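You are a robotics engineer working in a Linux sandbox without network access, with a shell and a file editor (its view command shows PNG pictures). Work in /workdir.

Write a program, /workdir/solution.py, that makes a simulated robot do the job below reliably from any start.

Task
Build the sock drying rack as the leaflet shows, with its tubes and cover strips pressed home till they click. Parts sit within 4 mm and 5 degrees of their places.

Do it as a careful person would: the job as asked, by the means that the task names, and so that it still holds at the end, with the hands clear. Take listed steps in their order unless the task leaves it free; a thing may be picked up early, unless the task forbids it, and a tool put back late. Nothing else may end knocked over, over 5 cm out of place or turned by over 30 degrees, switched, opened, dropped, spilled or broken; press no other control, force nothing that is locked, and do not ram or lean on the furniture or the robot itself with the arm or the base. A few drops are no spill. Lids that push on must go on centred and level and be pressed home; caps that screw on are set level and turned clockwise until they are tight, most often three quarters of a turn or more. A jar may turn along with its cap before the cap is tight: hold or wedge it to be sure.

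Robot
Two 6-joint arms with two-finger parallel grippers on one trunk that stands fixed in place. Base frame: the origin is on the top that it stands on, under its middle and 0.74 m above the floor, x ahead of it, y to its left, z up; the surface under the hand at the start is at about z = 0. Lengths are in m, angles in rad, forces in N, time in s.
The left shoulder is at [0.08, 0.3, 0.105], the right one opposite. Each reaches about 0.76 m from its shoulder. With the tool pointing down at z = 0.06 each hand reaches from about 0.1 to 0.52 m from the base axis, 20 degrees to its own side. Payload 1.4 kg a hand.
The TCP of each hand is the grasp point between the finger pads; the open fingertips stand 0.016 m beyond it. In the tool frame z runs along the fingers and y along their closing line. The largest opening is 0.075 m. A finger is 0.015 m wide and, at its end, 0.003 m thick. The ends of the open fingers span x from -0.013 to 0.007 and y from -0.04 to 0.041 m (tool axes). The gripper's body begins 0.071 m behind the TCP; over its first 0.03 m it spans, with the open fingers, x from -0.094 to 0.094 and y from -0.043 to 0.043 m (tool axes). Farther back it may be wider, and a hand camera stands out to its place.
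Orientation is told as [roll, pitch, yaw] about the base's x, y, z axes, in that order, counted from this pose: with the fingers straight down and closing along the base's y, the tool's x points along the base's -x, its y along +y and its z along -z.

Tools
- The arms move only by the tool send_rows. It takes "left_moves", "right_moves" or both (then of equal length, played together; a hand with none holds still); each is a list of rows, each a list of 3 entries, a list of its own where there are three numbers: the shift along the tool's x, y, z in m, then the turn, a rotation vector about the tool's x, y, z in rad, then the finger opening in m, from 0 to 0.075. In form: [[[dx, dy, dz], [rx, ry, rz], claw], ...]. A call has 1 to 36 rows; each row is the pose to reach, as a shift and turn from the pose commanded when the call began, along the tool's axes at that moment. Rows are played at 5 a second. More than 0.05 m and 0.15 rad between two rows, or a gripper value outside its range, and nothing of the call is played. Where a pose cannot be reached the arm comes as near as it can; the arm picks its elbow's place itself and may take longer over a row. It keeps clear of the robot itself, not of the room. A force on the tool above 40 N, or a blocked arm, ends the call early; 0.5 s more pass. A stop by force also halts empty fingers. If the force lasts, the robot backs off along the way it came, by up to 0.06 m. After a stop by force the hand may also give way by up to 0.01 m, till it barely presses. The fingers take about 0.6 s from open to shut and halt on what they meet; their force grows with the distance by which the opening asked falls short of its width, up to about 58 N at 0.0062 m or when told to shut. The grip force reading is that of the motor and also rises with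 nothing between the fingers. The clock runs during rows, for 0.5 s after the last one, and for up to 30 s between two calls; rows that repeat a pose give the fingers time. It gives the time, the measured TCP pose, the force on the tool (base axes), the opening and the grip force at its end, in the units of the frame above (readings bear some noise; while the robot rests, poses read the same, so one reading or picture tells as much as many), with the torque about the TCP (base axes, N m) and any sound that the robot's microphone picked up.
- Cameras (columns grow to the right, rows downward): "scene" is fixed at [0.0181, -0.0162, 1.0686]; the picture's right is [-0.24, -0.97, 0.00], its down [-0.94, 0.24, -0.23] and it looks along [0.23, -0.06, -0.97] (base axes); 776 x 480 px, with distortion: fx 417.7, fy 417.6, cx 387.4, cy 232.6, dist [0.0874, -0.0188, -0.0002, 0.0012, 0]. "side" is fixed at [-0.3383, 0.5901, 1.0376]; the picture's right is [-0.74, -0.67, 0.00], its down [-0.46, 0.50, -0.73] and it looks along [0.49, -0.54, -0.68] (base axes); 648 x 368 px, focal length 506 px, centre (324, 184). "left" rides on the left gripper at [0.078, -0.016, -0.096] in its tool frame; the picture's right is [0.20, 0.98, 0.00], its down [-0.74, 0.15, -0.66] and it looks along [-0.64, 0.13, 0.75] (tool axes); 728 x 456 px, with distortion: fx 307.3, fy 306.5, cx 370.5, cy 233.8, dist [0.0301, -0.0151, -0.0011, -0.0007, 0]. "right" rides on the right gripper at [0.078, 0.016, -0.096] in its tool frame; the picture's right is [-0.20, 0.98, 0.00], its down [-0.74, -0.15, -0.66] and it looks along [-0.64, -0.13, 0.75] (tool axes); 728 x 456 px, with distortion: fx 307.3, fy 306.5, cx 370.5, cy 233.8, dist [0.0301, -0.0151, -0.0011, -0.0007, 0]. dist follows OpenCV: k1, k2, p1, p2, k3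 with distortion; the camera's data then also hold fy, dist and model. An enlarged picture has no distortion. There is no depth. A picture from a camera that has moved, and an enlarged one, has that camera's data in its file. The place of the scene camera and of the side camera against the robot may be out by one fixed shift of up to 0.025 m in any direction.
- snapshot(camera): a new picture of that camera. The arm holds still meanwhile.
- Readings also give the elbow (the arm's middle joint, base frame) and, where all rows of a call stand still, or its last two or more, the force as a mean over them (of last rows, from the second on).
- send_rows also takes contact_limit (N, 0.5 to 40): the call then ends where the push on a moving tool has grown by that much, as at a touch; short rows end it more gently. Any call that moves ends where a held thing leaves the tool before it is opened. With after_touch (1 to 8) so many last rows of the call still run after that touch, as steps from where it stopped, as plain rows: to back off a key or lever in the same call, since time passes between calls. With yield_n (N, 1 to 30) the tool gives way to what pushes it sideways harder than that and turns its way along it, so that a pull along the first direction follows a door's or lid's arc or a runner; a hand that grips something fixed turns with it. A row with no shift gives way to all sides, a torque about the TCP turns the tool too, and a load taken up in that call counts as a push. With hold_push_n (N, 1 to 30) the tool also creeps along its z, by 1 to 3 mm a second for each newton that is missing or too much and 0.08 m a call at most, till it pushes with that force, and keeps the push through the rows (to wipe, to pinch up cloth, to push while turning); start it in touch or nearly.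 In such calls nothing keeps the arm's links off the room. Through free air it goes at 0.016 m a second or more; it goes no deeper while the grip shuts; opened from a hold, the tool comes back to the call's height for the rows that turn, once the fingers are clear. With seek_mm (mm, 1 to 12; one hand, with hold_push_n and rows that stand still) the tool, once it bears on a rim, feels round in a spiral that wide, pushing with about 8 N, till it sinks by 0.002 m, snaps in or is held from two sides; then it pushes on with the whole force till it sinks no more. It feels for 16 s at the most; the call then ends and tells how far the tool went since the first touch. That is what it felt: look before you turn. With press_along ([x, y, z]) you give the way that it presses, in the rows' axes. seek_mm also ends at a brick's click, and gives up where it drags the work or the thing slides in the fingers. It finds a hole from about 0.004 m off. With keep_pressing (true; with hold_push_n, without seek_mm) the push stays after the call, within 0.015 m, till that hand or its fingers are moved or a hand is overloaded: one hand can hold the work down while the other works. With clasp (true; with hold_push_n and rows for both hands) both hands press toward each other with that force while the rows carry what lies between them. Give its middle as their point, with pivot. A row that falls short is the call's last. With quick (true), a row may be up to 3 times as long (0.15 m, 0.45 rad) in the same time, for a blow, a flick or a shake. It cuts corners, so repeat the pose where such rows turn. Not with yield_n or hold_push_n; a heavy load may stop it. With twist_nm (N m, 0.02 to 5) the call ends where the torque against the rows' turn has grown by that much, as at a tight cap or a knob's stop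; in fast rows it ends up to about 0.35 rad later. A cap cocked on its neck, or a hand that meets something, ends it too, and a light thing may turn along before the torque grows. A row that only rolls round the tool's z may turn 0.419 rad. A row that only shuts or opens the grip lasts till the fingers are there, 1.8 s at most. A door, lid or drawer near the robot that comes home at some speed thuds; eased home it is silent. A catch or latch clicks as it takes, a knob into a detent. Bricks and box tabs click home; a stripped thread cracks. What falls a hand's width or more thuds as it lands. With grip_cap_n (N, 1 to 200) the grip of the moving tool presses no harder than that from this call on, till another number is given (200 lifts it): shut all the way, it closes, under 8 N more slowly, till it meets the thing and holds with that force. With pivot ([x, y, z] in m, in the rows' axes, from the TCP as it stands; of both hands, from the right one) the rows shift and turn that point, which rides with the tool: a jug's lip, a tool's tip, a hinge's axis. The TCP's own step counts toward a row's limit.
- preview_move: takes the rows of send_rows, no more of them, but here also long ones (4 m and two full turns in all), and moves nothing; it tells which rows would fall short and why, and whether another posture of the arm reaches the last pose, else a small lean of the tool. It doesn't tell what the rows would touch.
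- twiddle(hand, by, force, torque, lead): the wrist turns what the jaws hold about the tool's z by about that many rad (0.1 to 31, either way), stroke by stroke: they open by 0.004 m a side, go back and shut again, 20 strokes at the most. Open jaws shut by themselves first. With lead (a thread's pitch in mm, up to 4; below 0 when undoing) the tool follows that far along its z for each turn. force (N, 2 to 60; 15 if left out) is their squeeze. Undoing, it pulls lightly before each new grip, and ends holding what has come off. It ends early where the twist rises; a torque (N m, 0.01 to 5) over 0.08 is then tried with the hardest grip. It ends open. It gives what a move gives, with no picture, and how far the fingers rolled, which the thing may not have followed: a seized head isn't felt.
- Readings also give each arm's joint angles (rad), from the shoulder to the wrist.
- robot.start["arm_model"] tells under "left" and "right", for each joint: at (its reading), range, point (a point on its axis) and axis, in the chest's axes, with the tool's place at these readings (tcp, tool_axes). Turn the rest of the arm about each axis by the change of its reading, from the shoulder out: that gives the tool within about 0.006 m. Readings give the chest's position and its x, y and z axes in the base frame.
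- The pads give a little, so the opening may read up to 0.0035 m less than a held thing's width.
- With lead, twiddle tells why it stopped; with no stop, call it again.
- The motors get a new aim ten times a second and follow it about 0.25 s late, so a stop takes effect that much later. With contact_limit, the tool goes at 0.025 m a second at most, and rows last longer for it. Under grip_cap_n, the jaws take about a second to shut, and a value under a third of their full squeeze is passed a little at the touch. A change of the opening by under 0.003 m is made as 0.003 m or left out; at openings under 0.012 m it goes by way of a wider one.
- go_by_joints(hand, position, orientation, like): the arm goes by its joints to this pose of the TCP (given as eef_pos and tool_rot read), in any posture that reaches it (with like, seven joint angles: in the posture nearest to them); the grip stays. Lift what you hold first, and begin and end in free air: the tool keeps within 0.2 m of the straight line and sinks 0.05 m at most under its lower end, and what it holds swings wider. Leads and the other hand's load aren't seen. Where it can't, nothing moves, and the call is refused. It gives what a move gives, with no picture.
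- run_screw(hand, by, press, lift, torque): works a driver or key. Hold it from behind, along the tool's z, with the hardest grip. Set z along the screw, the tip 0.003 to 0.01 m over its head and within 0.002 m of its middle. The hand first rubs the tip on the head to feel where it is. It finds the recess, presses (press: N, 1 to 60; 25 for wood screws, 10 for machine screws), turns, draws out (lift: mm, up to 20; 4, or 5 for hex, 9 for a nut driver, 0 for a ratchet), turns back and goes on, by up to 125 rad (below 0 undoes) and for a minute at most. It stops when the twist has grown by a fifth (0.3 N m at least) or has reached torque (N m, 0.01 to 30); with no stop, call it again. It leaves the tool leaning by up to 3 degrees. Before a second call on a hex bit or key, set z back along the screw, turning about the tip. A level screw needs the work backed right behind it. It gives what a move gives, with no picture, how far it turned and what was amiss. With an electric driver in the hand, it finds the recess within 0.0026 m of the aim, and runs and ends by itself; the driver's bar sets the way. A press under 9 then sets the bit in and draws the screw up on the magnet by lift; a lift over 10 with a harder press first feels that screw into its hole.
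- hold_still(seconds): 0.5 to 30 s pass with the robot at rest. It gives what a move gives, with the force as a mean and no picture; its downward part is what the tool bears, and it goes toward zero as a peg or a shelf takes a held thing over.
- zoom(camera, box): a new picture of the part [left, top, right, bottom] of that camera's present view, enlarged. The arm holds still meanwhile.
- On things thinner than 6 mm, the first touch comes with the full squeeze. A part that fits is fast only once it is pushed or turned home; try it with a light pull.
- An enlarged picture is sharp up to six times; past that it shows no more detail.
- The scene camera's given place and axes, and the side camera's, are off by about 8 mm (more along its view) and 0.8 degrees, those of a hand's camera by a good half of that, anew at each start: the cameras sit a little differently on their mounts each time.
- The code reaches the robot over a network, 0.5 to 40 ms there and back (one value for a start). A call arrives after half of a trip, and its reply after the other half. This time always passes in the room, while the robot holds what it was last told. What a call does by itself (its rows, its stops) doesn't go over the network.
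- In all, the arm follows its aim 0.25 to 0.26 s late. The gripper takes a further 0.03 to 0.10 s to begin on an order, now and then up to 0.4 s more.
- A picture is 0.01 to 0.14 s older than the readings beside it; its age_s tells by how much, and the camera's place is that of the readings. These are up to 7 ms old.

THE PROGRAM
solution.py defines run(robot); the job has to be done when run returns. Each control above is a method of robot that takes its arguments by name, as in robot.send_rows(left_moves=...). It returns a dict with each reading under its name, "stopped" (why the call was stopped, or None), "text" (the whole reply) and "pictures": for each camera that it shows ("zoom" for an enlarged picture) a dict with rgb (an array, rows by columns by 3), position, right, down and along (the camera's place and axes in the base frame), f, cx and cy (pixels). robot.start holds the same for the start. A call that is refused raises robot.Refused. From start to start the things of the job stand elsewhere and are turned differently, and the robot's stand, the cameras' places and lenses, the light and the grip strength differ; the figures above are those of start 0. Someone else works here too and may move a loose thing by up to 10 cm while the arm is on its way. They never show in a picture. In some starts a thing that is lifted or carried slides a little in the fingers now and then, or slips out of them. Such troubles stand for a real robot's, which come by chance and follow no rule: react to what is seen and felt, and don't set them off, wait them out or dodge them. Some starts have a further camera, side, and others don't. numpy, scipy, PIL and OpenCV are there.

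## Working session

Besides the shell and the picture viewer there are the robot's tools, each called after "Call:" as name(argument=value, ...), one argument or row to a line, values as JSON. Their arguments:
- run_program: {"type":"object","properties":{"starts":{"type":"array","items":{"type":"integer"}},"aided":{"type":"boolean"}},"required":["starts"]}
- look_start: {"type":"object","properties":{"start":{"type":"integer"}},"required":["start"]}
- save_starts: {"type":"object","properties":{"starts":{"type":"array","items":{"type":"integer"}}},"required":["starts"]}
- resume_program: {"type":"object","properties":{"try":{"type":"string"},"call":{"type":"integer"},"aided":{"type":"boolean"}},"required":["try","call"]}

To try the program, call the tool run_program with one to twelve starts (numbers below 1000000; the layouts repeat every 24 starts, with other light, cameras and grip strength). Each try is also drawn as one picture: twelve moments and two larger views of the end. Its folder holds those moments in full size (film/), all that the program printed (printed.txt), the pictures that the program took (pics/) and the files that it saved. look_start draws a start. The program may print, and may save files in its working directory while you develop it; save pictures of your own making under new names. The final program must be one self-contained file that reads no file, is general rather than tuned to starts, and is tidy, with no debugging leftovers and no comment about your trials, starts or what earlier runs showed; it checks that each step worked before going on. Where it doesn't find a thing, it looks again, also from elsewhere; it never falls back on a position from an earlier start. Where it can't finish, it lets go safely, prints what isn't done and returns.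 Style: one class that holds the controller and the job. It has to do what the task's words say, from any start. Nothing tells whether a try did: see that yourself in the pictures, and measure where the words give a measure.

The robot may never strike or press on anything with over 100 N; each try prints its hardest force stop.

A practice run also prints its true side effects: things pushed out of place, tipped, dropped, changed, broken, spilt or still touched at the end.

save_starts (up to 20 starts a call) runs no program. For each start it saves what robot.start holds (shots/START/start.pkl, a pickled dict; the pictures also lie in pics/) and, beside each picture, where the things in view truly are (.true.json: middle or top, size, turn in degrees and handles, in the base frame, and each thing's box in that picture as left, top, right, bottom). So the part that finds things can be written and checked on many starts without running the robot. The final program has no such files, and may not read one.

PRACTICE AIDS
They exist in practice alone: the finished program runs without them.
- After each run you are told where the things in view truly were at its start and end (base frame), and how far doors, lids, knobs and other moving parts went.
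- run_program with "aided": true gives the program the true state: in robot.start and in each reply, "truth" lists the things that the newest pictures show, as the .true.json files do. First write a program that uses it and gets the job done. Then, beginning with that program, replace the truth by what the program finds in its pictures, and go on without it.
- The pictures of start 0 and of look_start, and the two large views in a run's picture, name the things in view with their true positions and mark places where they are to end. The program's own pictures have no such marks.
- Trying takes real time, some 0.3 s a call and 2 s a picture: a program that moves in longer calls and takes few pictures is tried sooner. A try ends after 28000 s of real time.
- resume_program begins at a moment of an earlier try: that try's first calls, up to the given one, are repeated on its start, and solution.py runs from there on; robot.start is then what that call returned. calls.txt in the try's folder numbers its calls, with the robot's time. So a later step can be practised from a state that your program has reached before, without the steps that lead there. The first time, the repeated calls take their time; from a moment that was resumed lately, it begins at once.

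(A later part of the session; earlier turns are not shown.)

```bash
cd /workdir; cat brief.sh seg.sh resume.sh mk.sh; cat lib.py
```

```text
#!/bin/bash
# brief.sh RUN : one line of events per start
python3 - $1 <<'P'
import sys,re,glob
for d in sorted(glob.glob(f'/workdir/runs/{int(sys.argv[1]):03d}_start*')):
    out=[];seen=set()
    for l in open(d+'/log.txt'):
        m=re.match(r'\[(\d+) \d+s\] +(.*)',l)
        if not m:
            if 'Error' in l and 'raise' not in l: out.append(l.strip()[:80])
            continue
        n,t=m[1],m[2];w=t.split()
        if t.startswith('==== PICK'): out.append(f'{n}:{w[2][0]}-{w[3]}')
        elif t.startswith('==== PLACED'): out[-1]+='.'
        elif t.startswith('==== LAID'): out.append('laid')
        elif t.startswith('==== PRESS'): out.append('P')
        elif t.startswith('!! MISS'): out.append('M')
        elif t.startswith('watcher False'): out.append('nw')
        elif t.startswith('!!'): out.append(f'<{n} '+re.sub(r'TROUBLE RuntimeError: |out of reach, approached as far as the arm can: row \d+|IN \[.*','',t[3:])[:70]+'>')
        elif t.startswith('TEXT'):
            for x in eval(t[t.index('['):]):
                k=re.sub(r'[\d.]+','',x)
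                if x=='heard: snap': out[-1]+='*'
                elif not re.search('reach|stopped',x) and (k not in seen or 'heard' in x): seen.add(k);out.append(f'<{n} {x[:110]}>')
    print(d.split('/')[-1],' '.join(out))
P
#!/bin/bash
# seg.sh RUN START FROM TO : compact log between two calls
python3 - "$@" <<'P'
import sys,re,numpy as np
r,s,a,b=map(int,sys.argv[1:5]);full=len(sys.argv)>5;base=np.zeros(3)
for l in open(f'/workdir/runs/{r:03d}_start{s}/log.txt'):
    m=re.match(r'\[(\d+) \d+s\] +(.*)',l)
    if not m: continue
    n,t=int(m[1]),m[2];e=re.search(r'est-true \[(.*)\]',t)
    if e and t.startswith('base'): base=np.array(e[1].split(),float);continue
    if not a<=n<=b: continue
    if e: t=t[:e.start()]+'err '+str((np.array(e[1].split(),float)-base).round(1))
    if not full:
        if t.startswith(('fit','settle','misplaced height')): continue
        if t.startswith('link'):
            if 'grip' not in t: continue
            t=t[t.index('grip'):]
    print(n,re.sub(r' +',' ',t).replace('[ ','[').replace('misplaced ','')[:200],end='\n' if full or not t.startswith('grip') else ' | ')
P
#!/bin/bash
# resume.sh RUN START CALL [extra] : builds a dev solution that goes on from the saved state
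cd /workdir; python3 -c "
import zlib,base64
print('import zlib,base64\nRESUME=zlib.decompress(base64.b64decode(%r))'%base64.b64encode(zlib.compress(open('runs/%03d_start$2/st/$3.pkl'%$1,'rb').read())));print('DEV.calls=$3;SERIALS=itertools.count(1000)')" > exp/state.py; ./mk.sh dev exp/state.py $4
#!/bin/bash
# mk.sh [dev [extra files]] | final
cd /workdir
if [ "$1" = final ]; then cat src/{kin,shapes,vision,plan,main}.py > solution.py
else shift; cat src/{kin,shapes,vision,plan,main,draw,dev}.py "$@" > solution.py; fi
python3 -m py_compile solution.py && wc -l solution.py
import os;os.environ['OPENBLAS_NUM_THREADS']='1'
import pickle,sys,time,json,os
PARTS=[f for f in ('kin','shapes','vision','plan','main') if os.path.exists(f'/workdir/src/{f}.py')]
for _f in PARTS: exec(compile(open(f'/workdir/src/{_f}.py').read(),f'/workdir/src/{_f}.py','exec'))
exec(open('/workdir/src/draw.py').read())
def load(s): return pickle.load(open(f'/workdir/shots/{s}/start.pkl','rb'))
def state(run,s,call=None):
    d=f'/workdir/runs/{run:03d}_start{s}/st';calls=sorted(int(f[:-4]) for f in os.listdir(d))
    c=max(k for k in calls if call is None or k<=call);b=RackBuilder.__new__(RackBuilder);vars(b).update(pickle.load(open(f'{d}/{c}.pkl','rb')));b.call=c;return b
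SERIALS=itertools.count(5000)
def lk(run,s,call):
    d=f'/workdir/runs/{run:03d}_start{s}';b=RackBuilder.__new__(RackBuilder);vars(b).update(pickle.load(open(f'{d}/lk/{call}.pkl','rb')))
    pic=dict(zip(sorted(int(f[:-4]) for f in os.listdir(d+'/rp')),sorted((f for f in os.listdir(d+'/pics') if f.endswith('png') and not f.startswith('000')),key=lambda f:int(f.split('_')[0]))))
    class R:
        n=call;Refused=KeyError;truth=[]
        def shot(r,name):
            r.n+=1;_,k,p,t=pickle.load(open(f'{d}/rp/{r.n}.pkl','rb'));r.truth=r.truth+(t or [])
            return dict(text='',pictures={name:dict(p,rgb=cv2.imread(f'{d}/pics/{pic[r.n]}')[...,::-1])})
        def snapshot(r,camera): return r.shot(camera)
        def zoom(r,camera,box): return r.shot('zoom')
    for t in b.kit: t.shape=SHAPES[t.kind]
    b.robot=R();return b
def looks(run,s): return sorted(int(f[:-4]) for f in os.listdir(f'/workdir/runs/{run:03d}_start{s}/lk'))
def pics(run,s):
    d=f'/workdir/runs/{run:03d}_start{s}';out={}
    for n,f in zip(sorted(int(f[:-4]) for f in os.listdir(d+'/rp')),sorted((f for f in os.listdir(d+'/pics') if f.endswith('png') and not f.startswith('000')),key=lambda f:int(f.split('_')[0]))):
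        k,a,p,t=pickle.load(open(f'{d}/rp/{n}.pkl','rb'));out[n]=SimpleNamespace(call=k,camera=a['camera'],p=p,truth=t,file=f'{d}/pics/{f}')
    return out
def pic(x): return dict(x.p,rgb=cv2.imread(x.file)[...,::-1])
def around(run,s,call):
    P=pics(run,s);S=[n for n,x in P.items() if x.call=='snapshot' and x.camera=='scene'];return P[max(n for n in S if n<call)],P[min(n for n in S if n>call)]
```

```bash
cd /workdir && sed -n 288,458p src/main.py
```

```text
            views = [view for thing in self.missing() for view in [self.locate(thing, self.scene)] if view]
            if self.of_kind("base") and not self.of_kind("leaflet"):
                fit_edges(views, self.things, self.things + [self.scene], self.occluders(), 12)
                self.things.append(make_thing("leaflet", leaflet_pose(self.scene.view, where(self.base)[:3, 3])))

    def search(self, thing):
        """Looks for a thing with the hands' cameras, around where it was last known to be."""
        for arm in [arm for arm in self.arms if not arm.load] * 2:
            spots = np.clip(self.rng.normal(where(thing)[:3, 3], 0.15, (12, 3)), (0.15, -0.6, 0), (0.6, 0.6, 0))
            postures = self.viewpoints(arm, WATCHING, spots, 6, 0.9)
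            if len(postures):
                self.park(self.other(arm))
                self.travel(arm, postures[link_frames(postures)[:, 6, 2, 3].argmax()])
                self.look(arm)
                if self.locate(thing, arm.camera):
                    return self.park(arm)
        raise RuntimeError(f"a {thing.kind} is nowhere to be seen")

    def inspect(self):
        """Checks from above that all things are where they are believed to be, and finds those that are not."""
        self.park_both()
        self.base.local, self.base.play = levelled(self.base.local), play_of(self.base, 0.01, 0.01)
        glance = fit_edges([self.snapshot(self.scene)], self.things, [self.base], self.occluders(), 2)
        for carrier in [thing for thing in self.kit if thing.parent is None and thing in self.things]:
            group = [thing for thing in self.group_of(carrier) if thing.kind not in FIXTURES]
            if carrier is self.base or any(self.gone(glance, [thing]) for thing in group):
                free = [thing for thing in group if not self.is_fixed(thing)]
                for thing in free:
                    thing.play = play_of(thing, 2, 1) if thing is carrier else play_of(thing, 1, 0.5)
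                fit = fit_edges([self.close_up(self.scene, group)], group, free, self.occluders())
                for thing in free:
                    if thing in self.things and self.gone(fit, self.group_of(thing)):
                        self.lose(thing)
        self.survey()
        needed = [self.base] + [lineage(part)[-1] for part in self.unfinished() if part.kind == self.unfinished()[0].kind]
        for thing in self.missing():
            if thing in needed:
                self.search(thing)
        for part in self.kit:
            if part.seat and not self.is_fixed(part) and np.abs(misplacement(part, where(part.seat))).max() > 0.003:
                part.seat = None
                part.failures += 1

    def is_fixed(self, part):
        """Whether a part has clicked in or bears others."""
        later = list(itertools.dropwhile(part.kind.__ne__, self.seats))[1:]
        return bool(part.seat) and (part.clicks > 0 or any(other.seat for other in self.of_kind(*later)))

    def gone(self, fit, things):
        """Whether the things should show in a fit's pictures but do so in none."""
        shares = [share for share, count in (support(fit, things, view.camera) for view in fit.views) if count > 20]
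        return bool(shares) and max(shares) < 0.5

    def look(self, arm, loose=(), subject=None, sliding=None):
        """Fits the tool, its load and the loose things to the hand's picture, and to close-ups of some things
        from above and from the other hand if that is watching."""
        arms = [arm] + [other for other in self.arms if other.watching]
        views = [self.snapshot(arm.camera)]
        if subject:
            views += [self.close_up(camera, subject) for camera in [self.scene] + [other.camera for other in arms[1:]]]
        for looking in arms:
            known = min(len(looking.sightings), 5)
            looking.tool.play = spread((12, 7, 5, 4, 3, 2)[known], (3.5, 2, 1.2, 0.9, 0.7, 0.5)[known])
        marks = self.things if len(arm.sightings) > 2 or subject else self.of_kind("base", "rail", "strip")
        free, occluders = [looking.tool for looking in arms] + list(loose), self.occluders()
        if arm.load:
            arm.grip.local = arm.held_at
            free.append(arm.grip)
        believed = [thing.local for thing in free]
        fit = fit_edges(views, marks, free, occluders, 9 if len(arm.sightings) > 3 else 14)
        if sliding and self.has_slid(views, arm, sliding):
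            for thing, local in zip(free, believed):
                thing.local = thing.local if thing is sliding else local
            arm.held_at = arm.grip.local
            fit = fit_edges(views, marks, free, occluders)
        for looking in arms:
            self.learn(looking, fit)
        return fit

    def has_slid(self, views, arm, thing):
        """Searches farther than a fit reaches, for a part that has slid in the fingers or on the table."""
        part, across = (arm.load, {"z": 12, "pitch": 15}) if arm.load else (thing, {"y": 12, "yaw": 5})
        return any([align(views, [part], thing, self.occluders(), 1, **limits) for limits in (across, {"x": 40})])

    def learn(self, arm, fit):
        """Improves the arm's calibration by where a fit has shown its tool to be."""
        share, count = support(fit, [thing for thing in self.things if thing is not arm.load], arm.camera)
        covariance = covariance_of(fit, arm.tool)
        if share > 0.65 and count > 40 and np.all(np.diag(covariance) < (0.4 * arm.tool.play) ** 2):
            arm.sightings.append((arm.q, where(arm.tool), covariance))
            arm.errors = fit_arm_errors(arm.hand, arm.sightings)
        reckoned = true_frames(arm.hand, arm.errors, arm.q)[6]
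        arm.bias = inv(reckoned) @ where(arm.tool) if share > 0.5 else np.eye(4)
        arm.tool.local = reckoned @ arm.bias

    def viewpoints(self, arm, ranges, points, least, distance):
        """Free postures in which the hand's camera sees at least so many of the points within that distance."""
        q = self.rng.uniform(*ranges, (30000, 6))
        eyes = true_frames(arm.hand, arm.errors, q)[:, 6] @ arm.camera.local
        x, y, z = np.moveaxis((points - eyes[:, None, :3, 3]) @ eyes[:, :3, :3], -1, 0)
        seen = (np.abs(x) < z) & (y > -0.62 * z) & (y < 0.5 * np.abs(x) - 0.15 * z) & (x * x + y * y + z * z < distance ** 2)
        q = np.vstack([q[(seen.sum(1) >= least) & (eyes[:, 2, 3] > 0.15)][:800], arm.q])
        apart = distance_to(self.obstacles(arm), *arm_beads(arm, q, arm.opening))
        return q[:-1][((apart > (0.045 if arm.sightings else 0.06)) & (self.space_for(arm)(q) > 0.02))[:-1]]

    def post_watcher(self, arm, seat):
        """Brings the other hand to where its camera sees the held part and its seat from the side."""
        watcher, beads = self.other(arm), HANDLING[arm.load.kind].beads[:, :3]
        points = np.vstack([apply(where(thing), beads) for thing in (arm.load, seat)])
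        points = points[points[:, 2] < points[:, 2].min() + 0.13]
        watcher.opening = 0.075
        for least in (len(points), len(points) // 2, len(points) // 4):
            q = self.viewpoints(watcher, WATCHING, points, least, 0.8)
            if len(q) > 5:
                break
        eyes = (true_frames(watcher.hand, watcher.errors, q)[:, 6] @ watcher.camera.local)[:, :3, 3]
        sight = eyes - points.mean(0)
        merit = (0.1 + np.abs(unit(sight) @ where(arm.tool)[:3, 1])) / (0.4 + np.linalg.norm(sight, axis=1))
        best = np.argsort(-merit)[:50]
        screens = [thing for thing in self.things if thing is not arm.load] + [*arm.links.values(), *arm.fingers]
        shown = [np.mean(cast(screens, eye, points)[0] > np.linalg.norm(points - eye, axis=1) - 0.02) for eye in eyes[best]]
        for i in best[np.argsort(-merit[best] * np.square(shown))[:3]]:
            with contextlib.suppress(RuntimeError):
                self.travel(watcher, q[i])
                watcher.watching = True
                break

    def calibrate(self, arm):
        """Learns where the camera sits on the hand, then the arm's errors from views of the kit."""
        fit_edges([arm.camera.view], arm.fingers, [arm.camera], arm.fingers, 12)
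        marks = [apply(where(self.base), (x, y, SOCKET_TOP)) for x, y in SOCKETS]
        marks += [apply(where(bar), (x, 0, 0.02)) for bar in self.of_kind("rail", "strip") for x in (-0.07, 0.07)]
        for least, distance in ((5, 0.5), (4, 0.55), (3, 0.6), (3, 0.7)):
            choices = self.viewpoints(arm, SURVEYING, np.array(marks), least, distance)
            if len(choices) > 25:
                break
        for _ in range(min(10, len(choices))):
            novelty = np.min([span(choices, q) for q, _, _ in arm.sightings] or [-span(choices, choices.mean(0))], 0)
            self.travel(arm, choices[novelty.argmax()])
            choices = np.delete(choices, novelty.argmax(), 0)
            self.look(arm)
            if len(arm.sightings) == 5:
                break
        self.park(arm)

    # ------------------------------------------------------------ choosing

    def visits(self, arm, part, pose, grasps, seating=False):
        """Costs and turns of the best visits by each grasp; after a failure, chance has a say in the choice."""
        costs, turns = best_visits(arm, part.kind, pose, grasps, self.obstacles(arm, part), seating)
        return costs + self.rng.uniform(0, 2 * part.failures, len(costs)), turns

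    def efforts(self, part, place):
        """What it costs each arm, by each grasp, to take a part where it is or to put it into a seat."""
        grasps = HANDLING[part.kind].grasps
        return np.array([self.visits(arm, part, where(place), grasps, place is not part)[0] for arm in self.arms])

    def best_turn(self, arm, part, pose, grasp, seating=False):
        cost, turn = self.visits(arm, part, pose, grasp[None], seating)
        if np.isinf(cost[0]):
            raise RuntimeError("the place is out of reach")
        return turn[0]

    def free_seats(self, kind):
        return [seat for seat in self.seats[kind] if not any(part.seat is seat for part in self.kit)]

    def bare_spots(self, part):
        """Some places on the bare table where a part can be laid down; what rolls is not, unless it has fallen."""
        if part.kind in ("tube", "rod") and not part.astray:
            return []
        poses = shifted(self.rng.uniform((0.12, -0.6, 0), (0.48, 0.6, 0), (800, 3)))
```

```bash
cd /workdir && cat src/plan.py
```

```text
# ---------------------------------------------------------------- planning

def chain(*beads):
    """Spheres (x, y, z, radius); between two given ones comes the count of steps from one to the next."""
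    steps = [np.linspace(a, b, count + 1)[1:] for a, count, b in zip(beads[::2], beads[1::2], beads[2::2])]
    return np.vstack([beads[0], *steps])


def bar_grasps(height, offsets):
    """Tool poses across a lying bar, and how awkward each is."""
    offset, tilt = (grid.ravel() for grid in np.meshgrid(offsets, np.radians(np.arange(-30, 46, 7.5))))
    poses = shifted(np.outer(offset, EX) + height * UP) @ turned(1, -tilt) @ TOOL_DOWN
    return poses, ((offset - 0.01) / 0.06) ** 2 + (tilt / 0.7) ** 2


def tube_grasps(heights, tilts, short=0.0):
    """Tool poses on a standing tube, with the TCP so much short of its axis, and how awkward each is."""
    height, tilt = (grid.ravel() for grid in np.meshgrid(heights, np.radians(tilts)))
    poses = shifted(np.outer(height, UP) - np.outer(short * np.sign(tilt), EX)) @ turned(1, -tilt) @ TOOL_DOWN
    return poses, ((height - 0.085) / 0.06) ** 2 + ((np.abs(tilt) - 0.6) / 0.5) ** 2


def with_makeshifts(usual, makeshifts, move=np.eye(4)):
    """Adds grasps, moved on the part, that are meant for a part which has fallen."""
    return np.concatenate([usual[0], move @ makeshifts[0]]), np.r_[usual[1], makeshifts[1] + 25]


def fingertip_poses():
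    """Tool poses that put the lowest corner of the shut fingertips on a spot."""
    tilt, roll = (np.radians(grid.ravel()) for grid in np.meshgrid(np.arange(5, 56, 5), np.arange(-135, 181, 45)))
    corners = np.outer(0.0015 + 0.004 * np.cos(roll), EX) + 0.0145 * UP
    return turned(1, -tilt) @ TOOL_DOWN @ turned(2, roll) @ shifted(-corners), (tilt / 0.6) ** 2 + (roll / 3) ** 2


def either_way(axis, turns):
    """The given turns of a part, each also with its ends swapped about that axis."""
    return np.concatenate([turns, turned(axis, np.pi) @ turns])


def handling(width, opening, depth, grasps, alike, beads, ends, leeway=(0,)):
    """How a kind of part is handled: `depth` is how far it goes into its seat, `alike` are the turns
    that leave it looking the same, and `leeway` the steps by which the hand may be askew where reach is short."""
    return SimpleNamespace(width=width, opening=opening, depth=depth, grasps=grasps[0], awkward=grasps[1],
                           alike=alike, beads=np.vstack(beads), ends=np.array(ends, float), leeway=np.array(leeway))


SPINS = np.radians(np.arange(0, 360, 12))
LEEWAY = range(-4, 5)
ALONG_BAR = np.linspace(-0.08, 0.08, 9)
TUBE_GRASPS = with_makeshifts(tube_grasps((0.085, 0.1, 0.12, 0.14), np.arange(15, 70, 9)),
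                              tube_grasps((0.09, 0.115, 0.14), (-90, -75, -60, -47, 60, 70, 80, 90), 0.0085))
RAIL_GRASPS = with_makeshifts(bar_grasps(0.033, ALONG_BAR), bar_grasps(0.007, (-0.034, 0, 0.034)),
                              shifted(0.028 * UP) @ turned(0, np.pi / 2))
ROD_GRASPS = with_makeshifts(bar_grasps(0.006, (-0.085, -0.06, -0.03, 0, 0.03, 0.06, 0.085)),
                             bar_grasps(0.0095, (-0.085, -0.04, 0, 0.04, 0.085)))
HANDLING = {
    "tube": handling(0.016, 0.046, 0.028, TUBE_GRASPS, either_way(0, turned(2, SPINS)),
                     [chain((0, 0, 0.008, TUBE_R), 9, (0, 0, 0.152, TUBE_R))], [(0, 0, 0), (0, 0, 0.06)]),
    "rail": handling(0.02, 0.042, 0.017, RAIL_GRASPS, either_way(2, [np.eye(4)]),
                     [chain((-0.1, 0, 0.029, 0.012), 12, (0.1, 0, 0.029, 0.012)),
                      chain((-SOCKET_Y, 0, 0.012, 0.014), 1, (SOCKET_Y, 0, 0.012, 0.014))],
                     [(-SOCKET_Y, 0, 0), (SOCKET_Y, 0, 0)], LEEWAY),
    "rod": handling(0.01, 0.028, 0.012, ROD_GRASPS, either_way(2, turned(0, SPINS)),
                    [chain((-0.126, 0, 0, 0.006), 18, (0.126, 0, 0, 0.006))], [(-SOCKET_X, 0, 0), (SOCKET_X, 0, 0)]),
    "strip": handling(0.02, 0.042, 0.008, bar_grasps(0.0175, ALONG_BAR), either_way(2, [np.eye(4)]),
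                      [chain((-0.103, y, 0.005, 0.005), 12, (0.103, y, 0.005, 0.005)) for y in (-0.005, 0.005)],
                      [(-PEG_X, 0, 0), (PEG_X, 0, 0)], LEEWAY)}
HANDLING["tube"].alike[len(SPINS):, 2, 3] = TUBE_LENGTH
HANDLING["spot"] = handling(0, 0, 0.006, fingertip_poses(), turned(2, SPINS), [(0, 0, 0.005, 0)], [(0, 0, 0)])
HOVER = 0.008  # gap under a part while it is lined up with its seat
LEAST_OUTREACH = 0.045
SLANTS = (0, 0.07, 0.14, 0.21, 0.28)
PRESSES = (14, 22, 28, 34)  # N, tried in turn till a part clicks

LINK_BEADS = {1: chain((0, 0, 0.19, 0.038), 2, (0, 0, 0.27, 0.045)),
              2: chain((-0.03, 0, 0.02, 0.07), 1, (-0.06, 0, 0.1, 0.04), 3, (-0.06, 0, 0.245, 0.045)),
              3: chain((-0.02, 0, 0.07, 0.06))}
PALM_BEADS = np.vstack([chain((-0.05, 0, -0.18, 0.045), 2, (-0.05, 0, -0.11, 0.042))]
                       + [chain((-0.084, y, -0.076, 0.016), 3, (-0.004, y, -0.076, 0.016)) for y in (-0.032, 0, 0.032)])
FINGER_BEADS = chain((-0.002, 0, -0.05, 0.0105), 4, (0.004, 0, -0.014, 0.0035), 4, (0.005, 0, 0.013, 0.002), 1,
                     (-0.003, 0, 0.013, 0.002), 4, (-0.025, 0, -0.016, 0.003), 3, (-0.045, 0, -0.043, 0.008), 3,
                     (-0.088, 0, -0.059, 0.009))


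def arm_beads(arm, q, gap, load=None):
    """Centres and radii of spheres that fill an arm in the postures q; `load` holds more, in the tool's frame."""
    fingers = [FINGER_BEADS + np.outer(gap / 2 + FINGER_BEADS[:, 3], (0, side, 0, 0)) for side in (-1, 1)]
    eye = arm.camera.local[:3, 3]
    camera = chain((0, eye[1], -0.116, 0.013), 2, (0.05, eye[1], -0.116, 0.013), 1, (*(eye + (0.009, 0, -0.011)), 0.03))
    sets = [*LINK_BEADS.items(), (6, np.vstack([PALM_BEADS, camera, *fingers]))] + ([] if load is None else [(6, load)])
    frames = true_frames(arm.hand, arm.errors, q)
    centres = [beads[..., :3] @ frames[:, link, :3, :3].transpose(0, 2, 1) + frames[:, link, None, :3, 3]
               for link, beads in sets]
    radii = [beads.reshape(-1, *beads.shape[-2:])[0, :, 3] for _, beads in sets]
    return np.float32(np.concatenate(centres, 1)), np.float32(np.concatenate(radii))


def load_beads(kind, grasps):
    """The spheres of a held part in the tool's frame."""
    beads = HANDLING[kind].beads
    placed = np.c_[beads[:, :3], np.ones(len(beads))] @ np.swapaxes(inv(grasps), -1, -2)
    placed[..., 3] = beads[:, 3]
    return placed


def obstacles_of(things, other_arm=None):
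    """The rounded boxes that an arm has to keep clear of."""
    boxes = [(where(thing) @ shifted(row[:3]), row[3:]) for thing in things for row in thing.shape.bulk]
    if other_arm:
        centres, radii = arm_beads(other_arm, other_arm.q[None], 0)
        boxes += [(shifted(centre), (0, 0, 0, r + 0.035)) for centre, r in zip(centres[0], radii) if r > 0.02]
        boxes += [(where(other_arm.tool) @ shifted((-0.04, 0, -0.04)), (0.05, 0.05, 0.05, 0.02))]
    frames, sizes = np.float32(inv([T for T, _ in boxes])), np.float32([size for _, size in boxes])
    return SimpleNamespace(turns=frames[:, :3, :3].transpose(1, 2, 0).copy(), shifts=frames[:, :3, 3].T,
                           halves=sizes[:, :3].T, radii=sizes[:, 3])


def distance_to(obstacles, centres, radii):
    """The least distance from each row of spheres to the obstacles."""
    nearest = []
    for points in np.array_split(centres.reshape(-1, 3), 1 + centres.size // 6000):
        squares = sum(np.maximum(np.abs(points @ turn + shift) - half, 0) ** 2
                      for turn, shift, half in zip(obstacles.turns, obstacles.shifts, obstacles.halves))
        nearest.append((np.sqrt(squares) - obstacles.radii).min(1))
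    return (np.concatenate(nearest).reshape(centres.shape[:2]) - radii).min(1)


def rest_on(part, bearers, eye):
    """Raises and tilts a fallen part along the line of sight, just enough for it to lie on what is under it."""
    beads = load_beads(part.kind, inv(where(part)))
    close = np.linalg.norm(np.diff(beads, axis=0), axis=1) < 0.02
    beads = np.vstack([beads, *np.linspace(beads[:-1][close], beads[1:][close], 4)])
    middle = beads[:, :3].mean(0)
    sight = unit(eye - middle)
    lift, tilt = (grid.ravel() for grid in np.meshgrid(np.arange(0, 0.06, 0.002), np.arange(-14, 15) * 0.025))
    moves = np.c_[np.outer(lift, sight), np.outer(tilt, unit(np.cross(sight, beads[1, :3] - beads[0, :3])))]
    moves = shifted(middle) @ untwist(moves) @ shifted(-middle)
    centres = np.array([apply(move, beads[:, :3]) for move in moves])
    sunk = distance_to(obstacles_of(bearers), centres, beads[:, 3]) < -0.004
    best = np.argmin(sunk + lift + 0.05 * np.abs(tilt))
    part.local = shifted(0.003 * UP * bool(lift[best] or tilt[best])) @ moves[best] @ part.local


def surroundings(things, other_arm):
    """The obstacles for an arm, and those of them that are no part of the robot."""
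    obstacles = obstacles_of(things, other_arm)
    obstacles.outer = obstacles_of([thing for thing in things if thing.kind != "body"])
    return obstacles


def clearance(arm, q, gap, load, obstacles):
    """The least distance, in each posture, to the obstacles and from the hand to the upper arm.
    Near the shoulder the arm strays little, so a distance there counts threefold."""
    shoulder = true_frames(arm.hand, arm.errors, q)[:, None, 1, :3]
    root = distance_to(obstacles.outer, shoulder[..., 3] + np.linspace(0.05, 0.17, 6)[:, None] * shoulder[..., 2], 0.035)
    centres, radii = arm_beads(arm, q, gap, load)
    upper, hand = slice(len(LINK_BEADS[1])), slice(sum(map(len, LINK_BEADS.values())), None)
    own = np.linalg.norm(centres[:, hand, None] - centres[:, None, upper], axis=3) - radii[hand, None] - radii[upper]
    return np.min([distance_to(obstacles, centres, radii), own.min((1, 2)), 3 * root], 0)


GUARDED = obstacles_of([make_thing("guard", np.eye(4))])


def guard_clearance(arm, q):
    """How far postures are from those that the robot refuses as too near to its own body."""
    beads = np.array([(-0.037, 0, -0.075, 0.08), (0.085, arm.camera.local[1, 3], -0.111, 0.03),
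                      (-0.002, -0.039, -0.008, 0.032), (-0.002, 0.039, -0.008, 0.032)])
    frames = shifted(ARM_FOOT[arm.hand]) @ link_frames(q)
    centres = beads[:, :3] @ frames[:, 6, :3, :3].transpose(0, 2, 1) + frames[:, 6, None, :3, 3]
    upper_arm = np.linspace(frames[:, 1, :3, 3], frames[:, 2, :3, 3], 9, axis=1)
    own = np.linalg.norm(centres[:, None] - upper_arm[:, :, None], axis=3) - beads[:, 3] - 0.03
    return np.minimum(distance_to(GUARDED, centres, beads[:, 3]), own.min((1, 2)))


def outreach(q):
    """How far the wrist stands out from the arm's upright axis; near it, the arm's yaw is ill defined."""
    wrist = link_frames(q)[..., 4, :, 3]
    return wrist[..., 0] * np.cos(q[..., 0]) + wrist[..., 1] * np.sin(q[..., 0])


def posture(arm, T):
    return motor_angles(arm.hand, arm.errors, T @ inv(arm.bias))


def easy_posture(arm, T):
    """Postures that bring the TCP to T, with the fingers swung outward as far as the wrist's limit demands."""
    T = T.copy()
    out = T[..., :3, 3] - T[..., :3, :3] @ TCP_OFFSET - ARM_FOOT[arm.hand]
    yaw = np.arctan2(out[..., 1], out[..., 0])
    for _ in range(9):
        q = posture(arm, T)
        excess = np.nan_to_num(np.maximum(q[..., 3] - Q_HIGH[3], (Q_LOW[2] - q[..., 2]) / 3) + 0.04, nan=0.15)
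        if np.all(excess < 0.002):
            break
        swing = turned(2, yaw) @ turned(1, -0.8 * np.clip(excess, 0, 0.25)) @ turned(2, -yaw)
        T[..., :3, :3] = (swing @ T)[..., :3, :3]
    return q


def stations(kind, T):
    """Where the tool passes when it takes or sets down a part at T: empty, there, hovering, and clear above."""
    depth = HANDLING[kind].depth
    lean = T[..., 2:3, 1]
    between_fingers = unit(UP - lean * T[..., :3, 1] - lean ** 2 * T[..., :3, 2])
    away = T @ shifted((0, 0, -0.055)) if kind == "tube" else shifted(0.045 * between_fingers) @ T
    return away, T, shifted((depth + HOVER) * UP) @ T, shifted((depth + 0.035) * UP) @ T


def press_offset(arm, q, point, force, slant=0.0):
    """By how much the motors' aim has to lead the posture q for the tool to press down at a point.
    With a slant, that share of the force goes outward, away from the arm's foot."""
    outward = turned(2, q[..., 0])[..., :3, 0]
    push = force * (slant * outward - UP)[..., None, :]
    return joint_torques(true_frames(arm.hand, arm.errors, q), point, push) * (1 / STIFFNESS + ERROR_MEAN[6:12])


def press_costs(arm, q):
    """For each slant: how hard it is to press from the postures q; inf where the robot would not take such an aim."""
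    tips, costs = true_frames(arm.hand, arm.errors, q)[:, 6, :3, 3], []
    for slant in SLANTS:
        aim = q + press_offset(arm, q, tips, PRESSES[-2], slant)
        taken = (headroom(aim) > 0) & (outreach(aim) > 0.7 * LEAST_OUTREACH) & (guard_clearance(arm, aim) > 0.008)
        costs.append(np.where(taken, (np.abs(aim - q)[:, 3:].max(1) / 0.35) ** 2 + 15 * slant, np.inf))
    return np.array(costs)


def visit_costs(arm, kind, poses, grasps, obstacles, seating):
    """How hard it is to take or seat a part at poses, given in rows with one for each grasp; inf if impossible."""
    T = (poses @ grasps).reshape(-1, 4, 4)
    costs = np.full(len(T), np.inf)
    able = np.flatnonzero(headroom(joint_angles(inv(shifted(ARM_FOOT[arm.hand])) @ T)) > -0.1)
    away, at, hover, above = stations(kind, T[able])
    q = np.array([easy_posture(arm, away), posture(arm, at), posture(arm, hover), easy_posture(arm, above)])
    room = headroom(q[1:3]).min(0)
    good = (room > 0.04) & (headroom(q).min(0) > 0.01) & (outreach(q).min(0) > LEAST_OUTREACH)
    able, q, room = able[good], q[:, good], room[good]
    if len(able):
        how, load = HANDLING[kind], load_beads(kind, grasps[able % len(grasps)])
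        space = np.min([clearance(arm, q[0], how.opening, None, obstacles) - 0.006,
                        clearance(arm, q[1], how.opening, None, obstacles),
                        clearance(arm, q[3], how.width, load, obstacles) - 0.006], 0)
        stretch = 2 * ramp(q[2, :, 2], 1.0, 0.4) + ramp(np.abs(q[1, :, 4]), 0.7, 1.3) + ramp(outreach(q[1]), 0.13, 0.04)
        guard = np.min([guard_clearance(arm, postures) for postures in q], 0)
        effort = (3 * ramp(space, 0.012, 0) ** 3 + 2 * ramp(room, 0.2, 0.04) ** 2 + 2 * stretch ** 2
                  + 16 * ramp(guard, 0.035, -0.005) ** 2 + (space < 0.0005) * (50 - 5000 * space))
        costs[able] = np.where((space > -0.0018) & (guard > -0.005), effort, np.inf)
        if seating and kind in ("tube", "spot"):
            costs[able] += np.minimum(press_costs(arm, q[1]).min(0), np.inf if kind == "spot" else 8)
    return costs.reshape(len(poses), -1)


def best_visits(arm, kind, pose, grasps, obstacles, seating=False):
    """For each grasp: the least cost of a visit to a part at that pose, and the turn of the part that gives it.
    Where reach is short, a bar is seated leaning over, or taken askew so that the fingers swing it round."""
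    how = HANDLING[kind]
    if seating:
        askew = turned(0, np.outer(0.07 * how.leeway, np.ones(len(grasps))))
    else:
        askew = shifted(grasps[:, :3, 3]) @ turned(2, 0.17 * how.leeway)[:, None] @ shifted(-grasps[:, :3, 3])
    turns = (how.alike[:, None, None] @ askew).reshape(-1, *grasps.shape)
    steps = np.tile(np.abs(how.leeway), len(how.alike))[:, None]
    costs = visit_costs(arm, kind, pose @ turns, grasps, obstacles, seating) + 2 * (steps > 0) + 0.6 * steps ** 2
    return costs.min(0), turns[costs.argmin(0), np.arange(len(grasps))]


LEVERS = np.array([0.4, 0.4, 0.35, 0.25, 0.2, 0.12])  # m that the hand moves per rad of each joint


def span(a, b):
    return np.linalg.norm((b - a) * LEVERS, axis=-1)


def find_route(start, goal, space_at, rng):
    """Postures from start to goal with free straight moves between them (two random trees), or None."""
    ends = np.array([start, goal])
    least = space_at(ends)
    least = np.minimum(0.7 * least, least - 0.002)

    def free(a, b):
        q = np.linspace(a, b, 2 + int(span(a, b) / 0.012))
        return np.all(space_at(q) >= np.minimum((least + 0.12 * span(ends, q[:, None])).min(1), 0.035))

    trees = [[[start]], [[goal]]]
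    route = [start, goal] if free(start, goal) else None
    for attempt in range(1500):
        if route:
            return shorten(route, free, rng)
        side = attempt % 2
        aim = start + rng.uniform() * (goal - start) + rng.normal((0, -0.25, -0.25, 0, 0, 0), 0.25 + attempt / 1500)
        branch = min(trees[side], key=lambda path: span(path[-1], aim))
        step = (aim - branch[-1]) * min(1, rng.uniform(0.03, 0.25) / span(branch[-1], aim))
        node = np.clip(branch[-1] + step, Q_LOW + 0.05, Q_HIGH - 0.05)
        if free(branch[-1], node):
            trees[side].append(branch + [node])
            other = min(trees[1 - side], key=lambda path: span(path[-1], node))
            if free(node, other[-1]):
                route = (branch + [node] + other[::-1])[::-1 if side else 1]
    return None


def shorten(route, free, rng):
    for _ in range(12):
        i, j = np.sort(rng.integers(len(route), size=2))
        if j > i + 1 and free(route[i], route[j]):
            route = route[:i + 1] + route[j:]
    return route


def paced(a, b, step=0.04):
    """Postures for the rows from a to b, easing in and out, with the tool moving by at most `step` a row."""
    if headroom(b) < -0.2:
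        raise RuntimeError("a pose is out of reach")
    for count in range(1, 400):
        share = (1 - np.cos(np.linspace(0, np.pi, count + 1))) / 4 + np.linspace(0, 0.5, count + 1)
        q = a + share[:, None] * (b - a)
        tool = link_frames(q)[:, 6]
        moves = np.linalg.norm(twist(inv(tool[:-1]) @ tool[1:]).reshape(-1, 2, 3), axis=2)
        if np.all(moves < (step, 3.1 * step)) and np.abs(np.diff(q, axis=0)).max() < 4 * step:
            break
    return list(q[1:])
```

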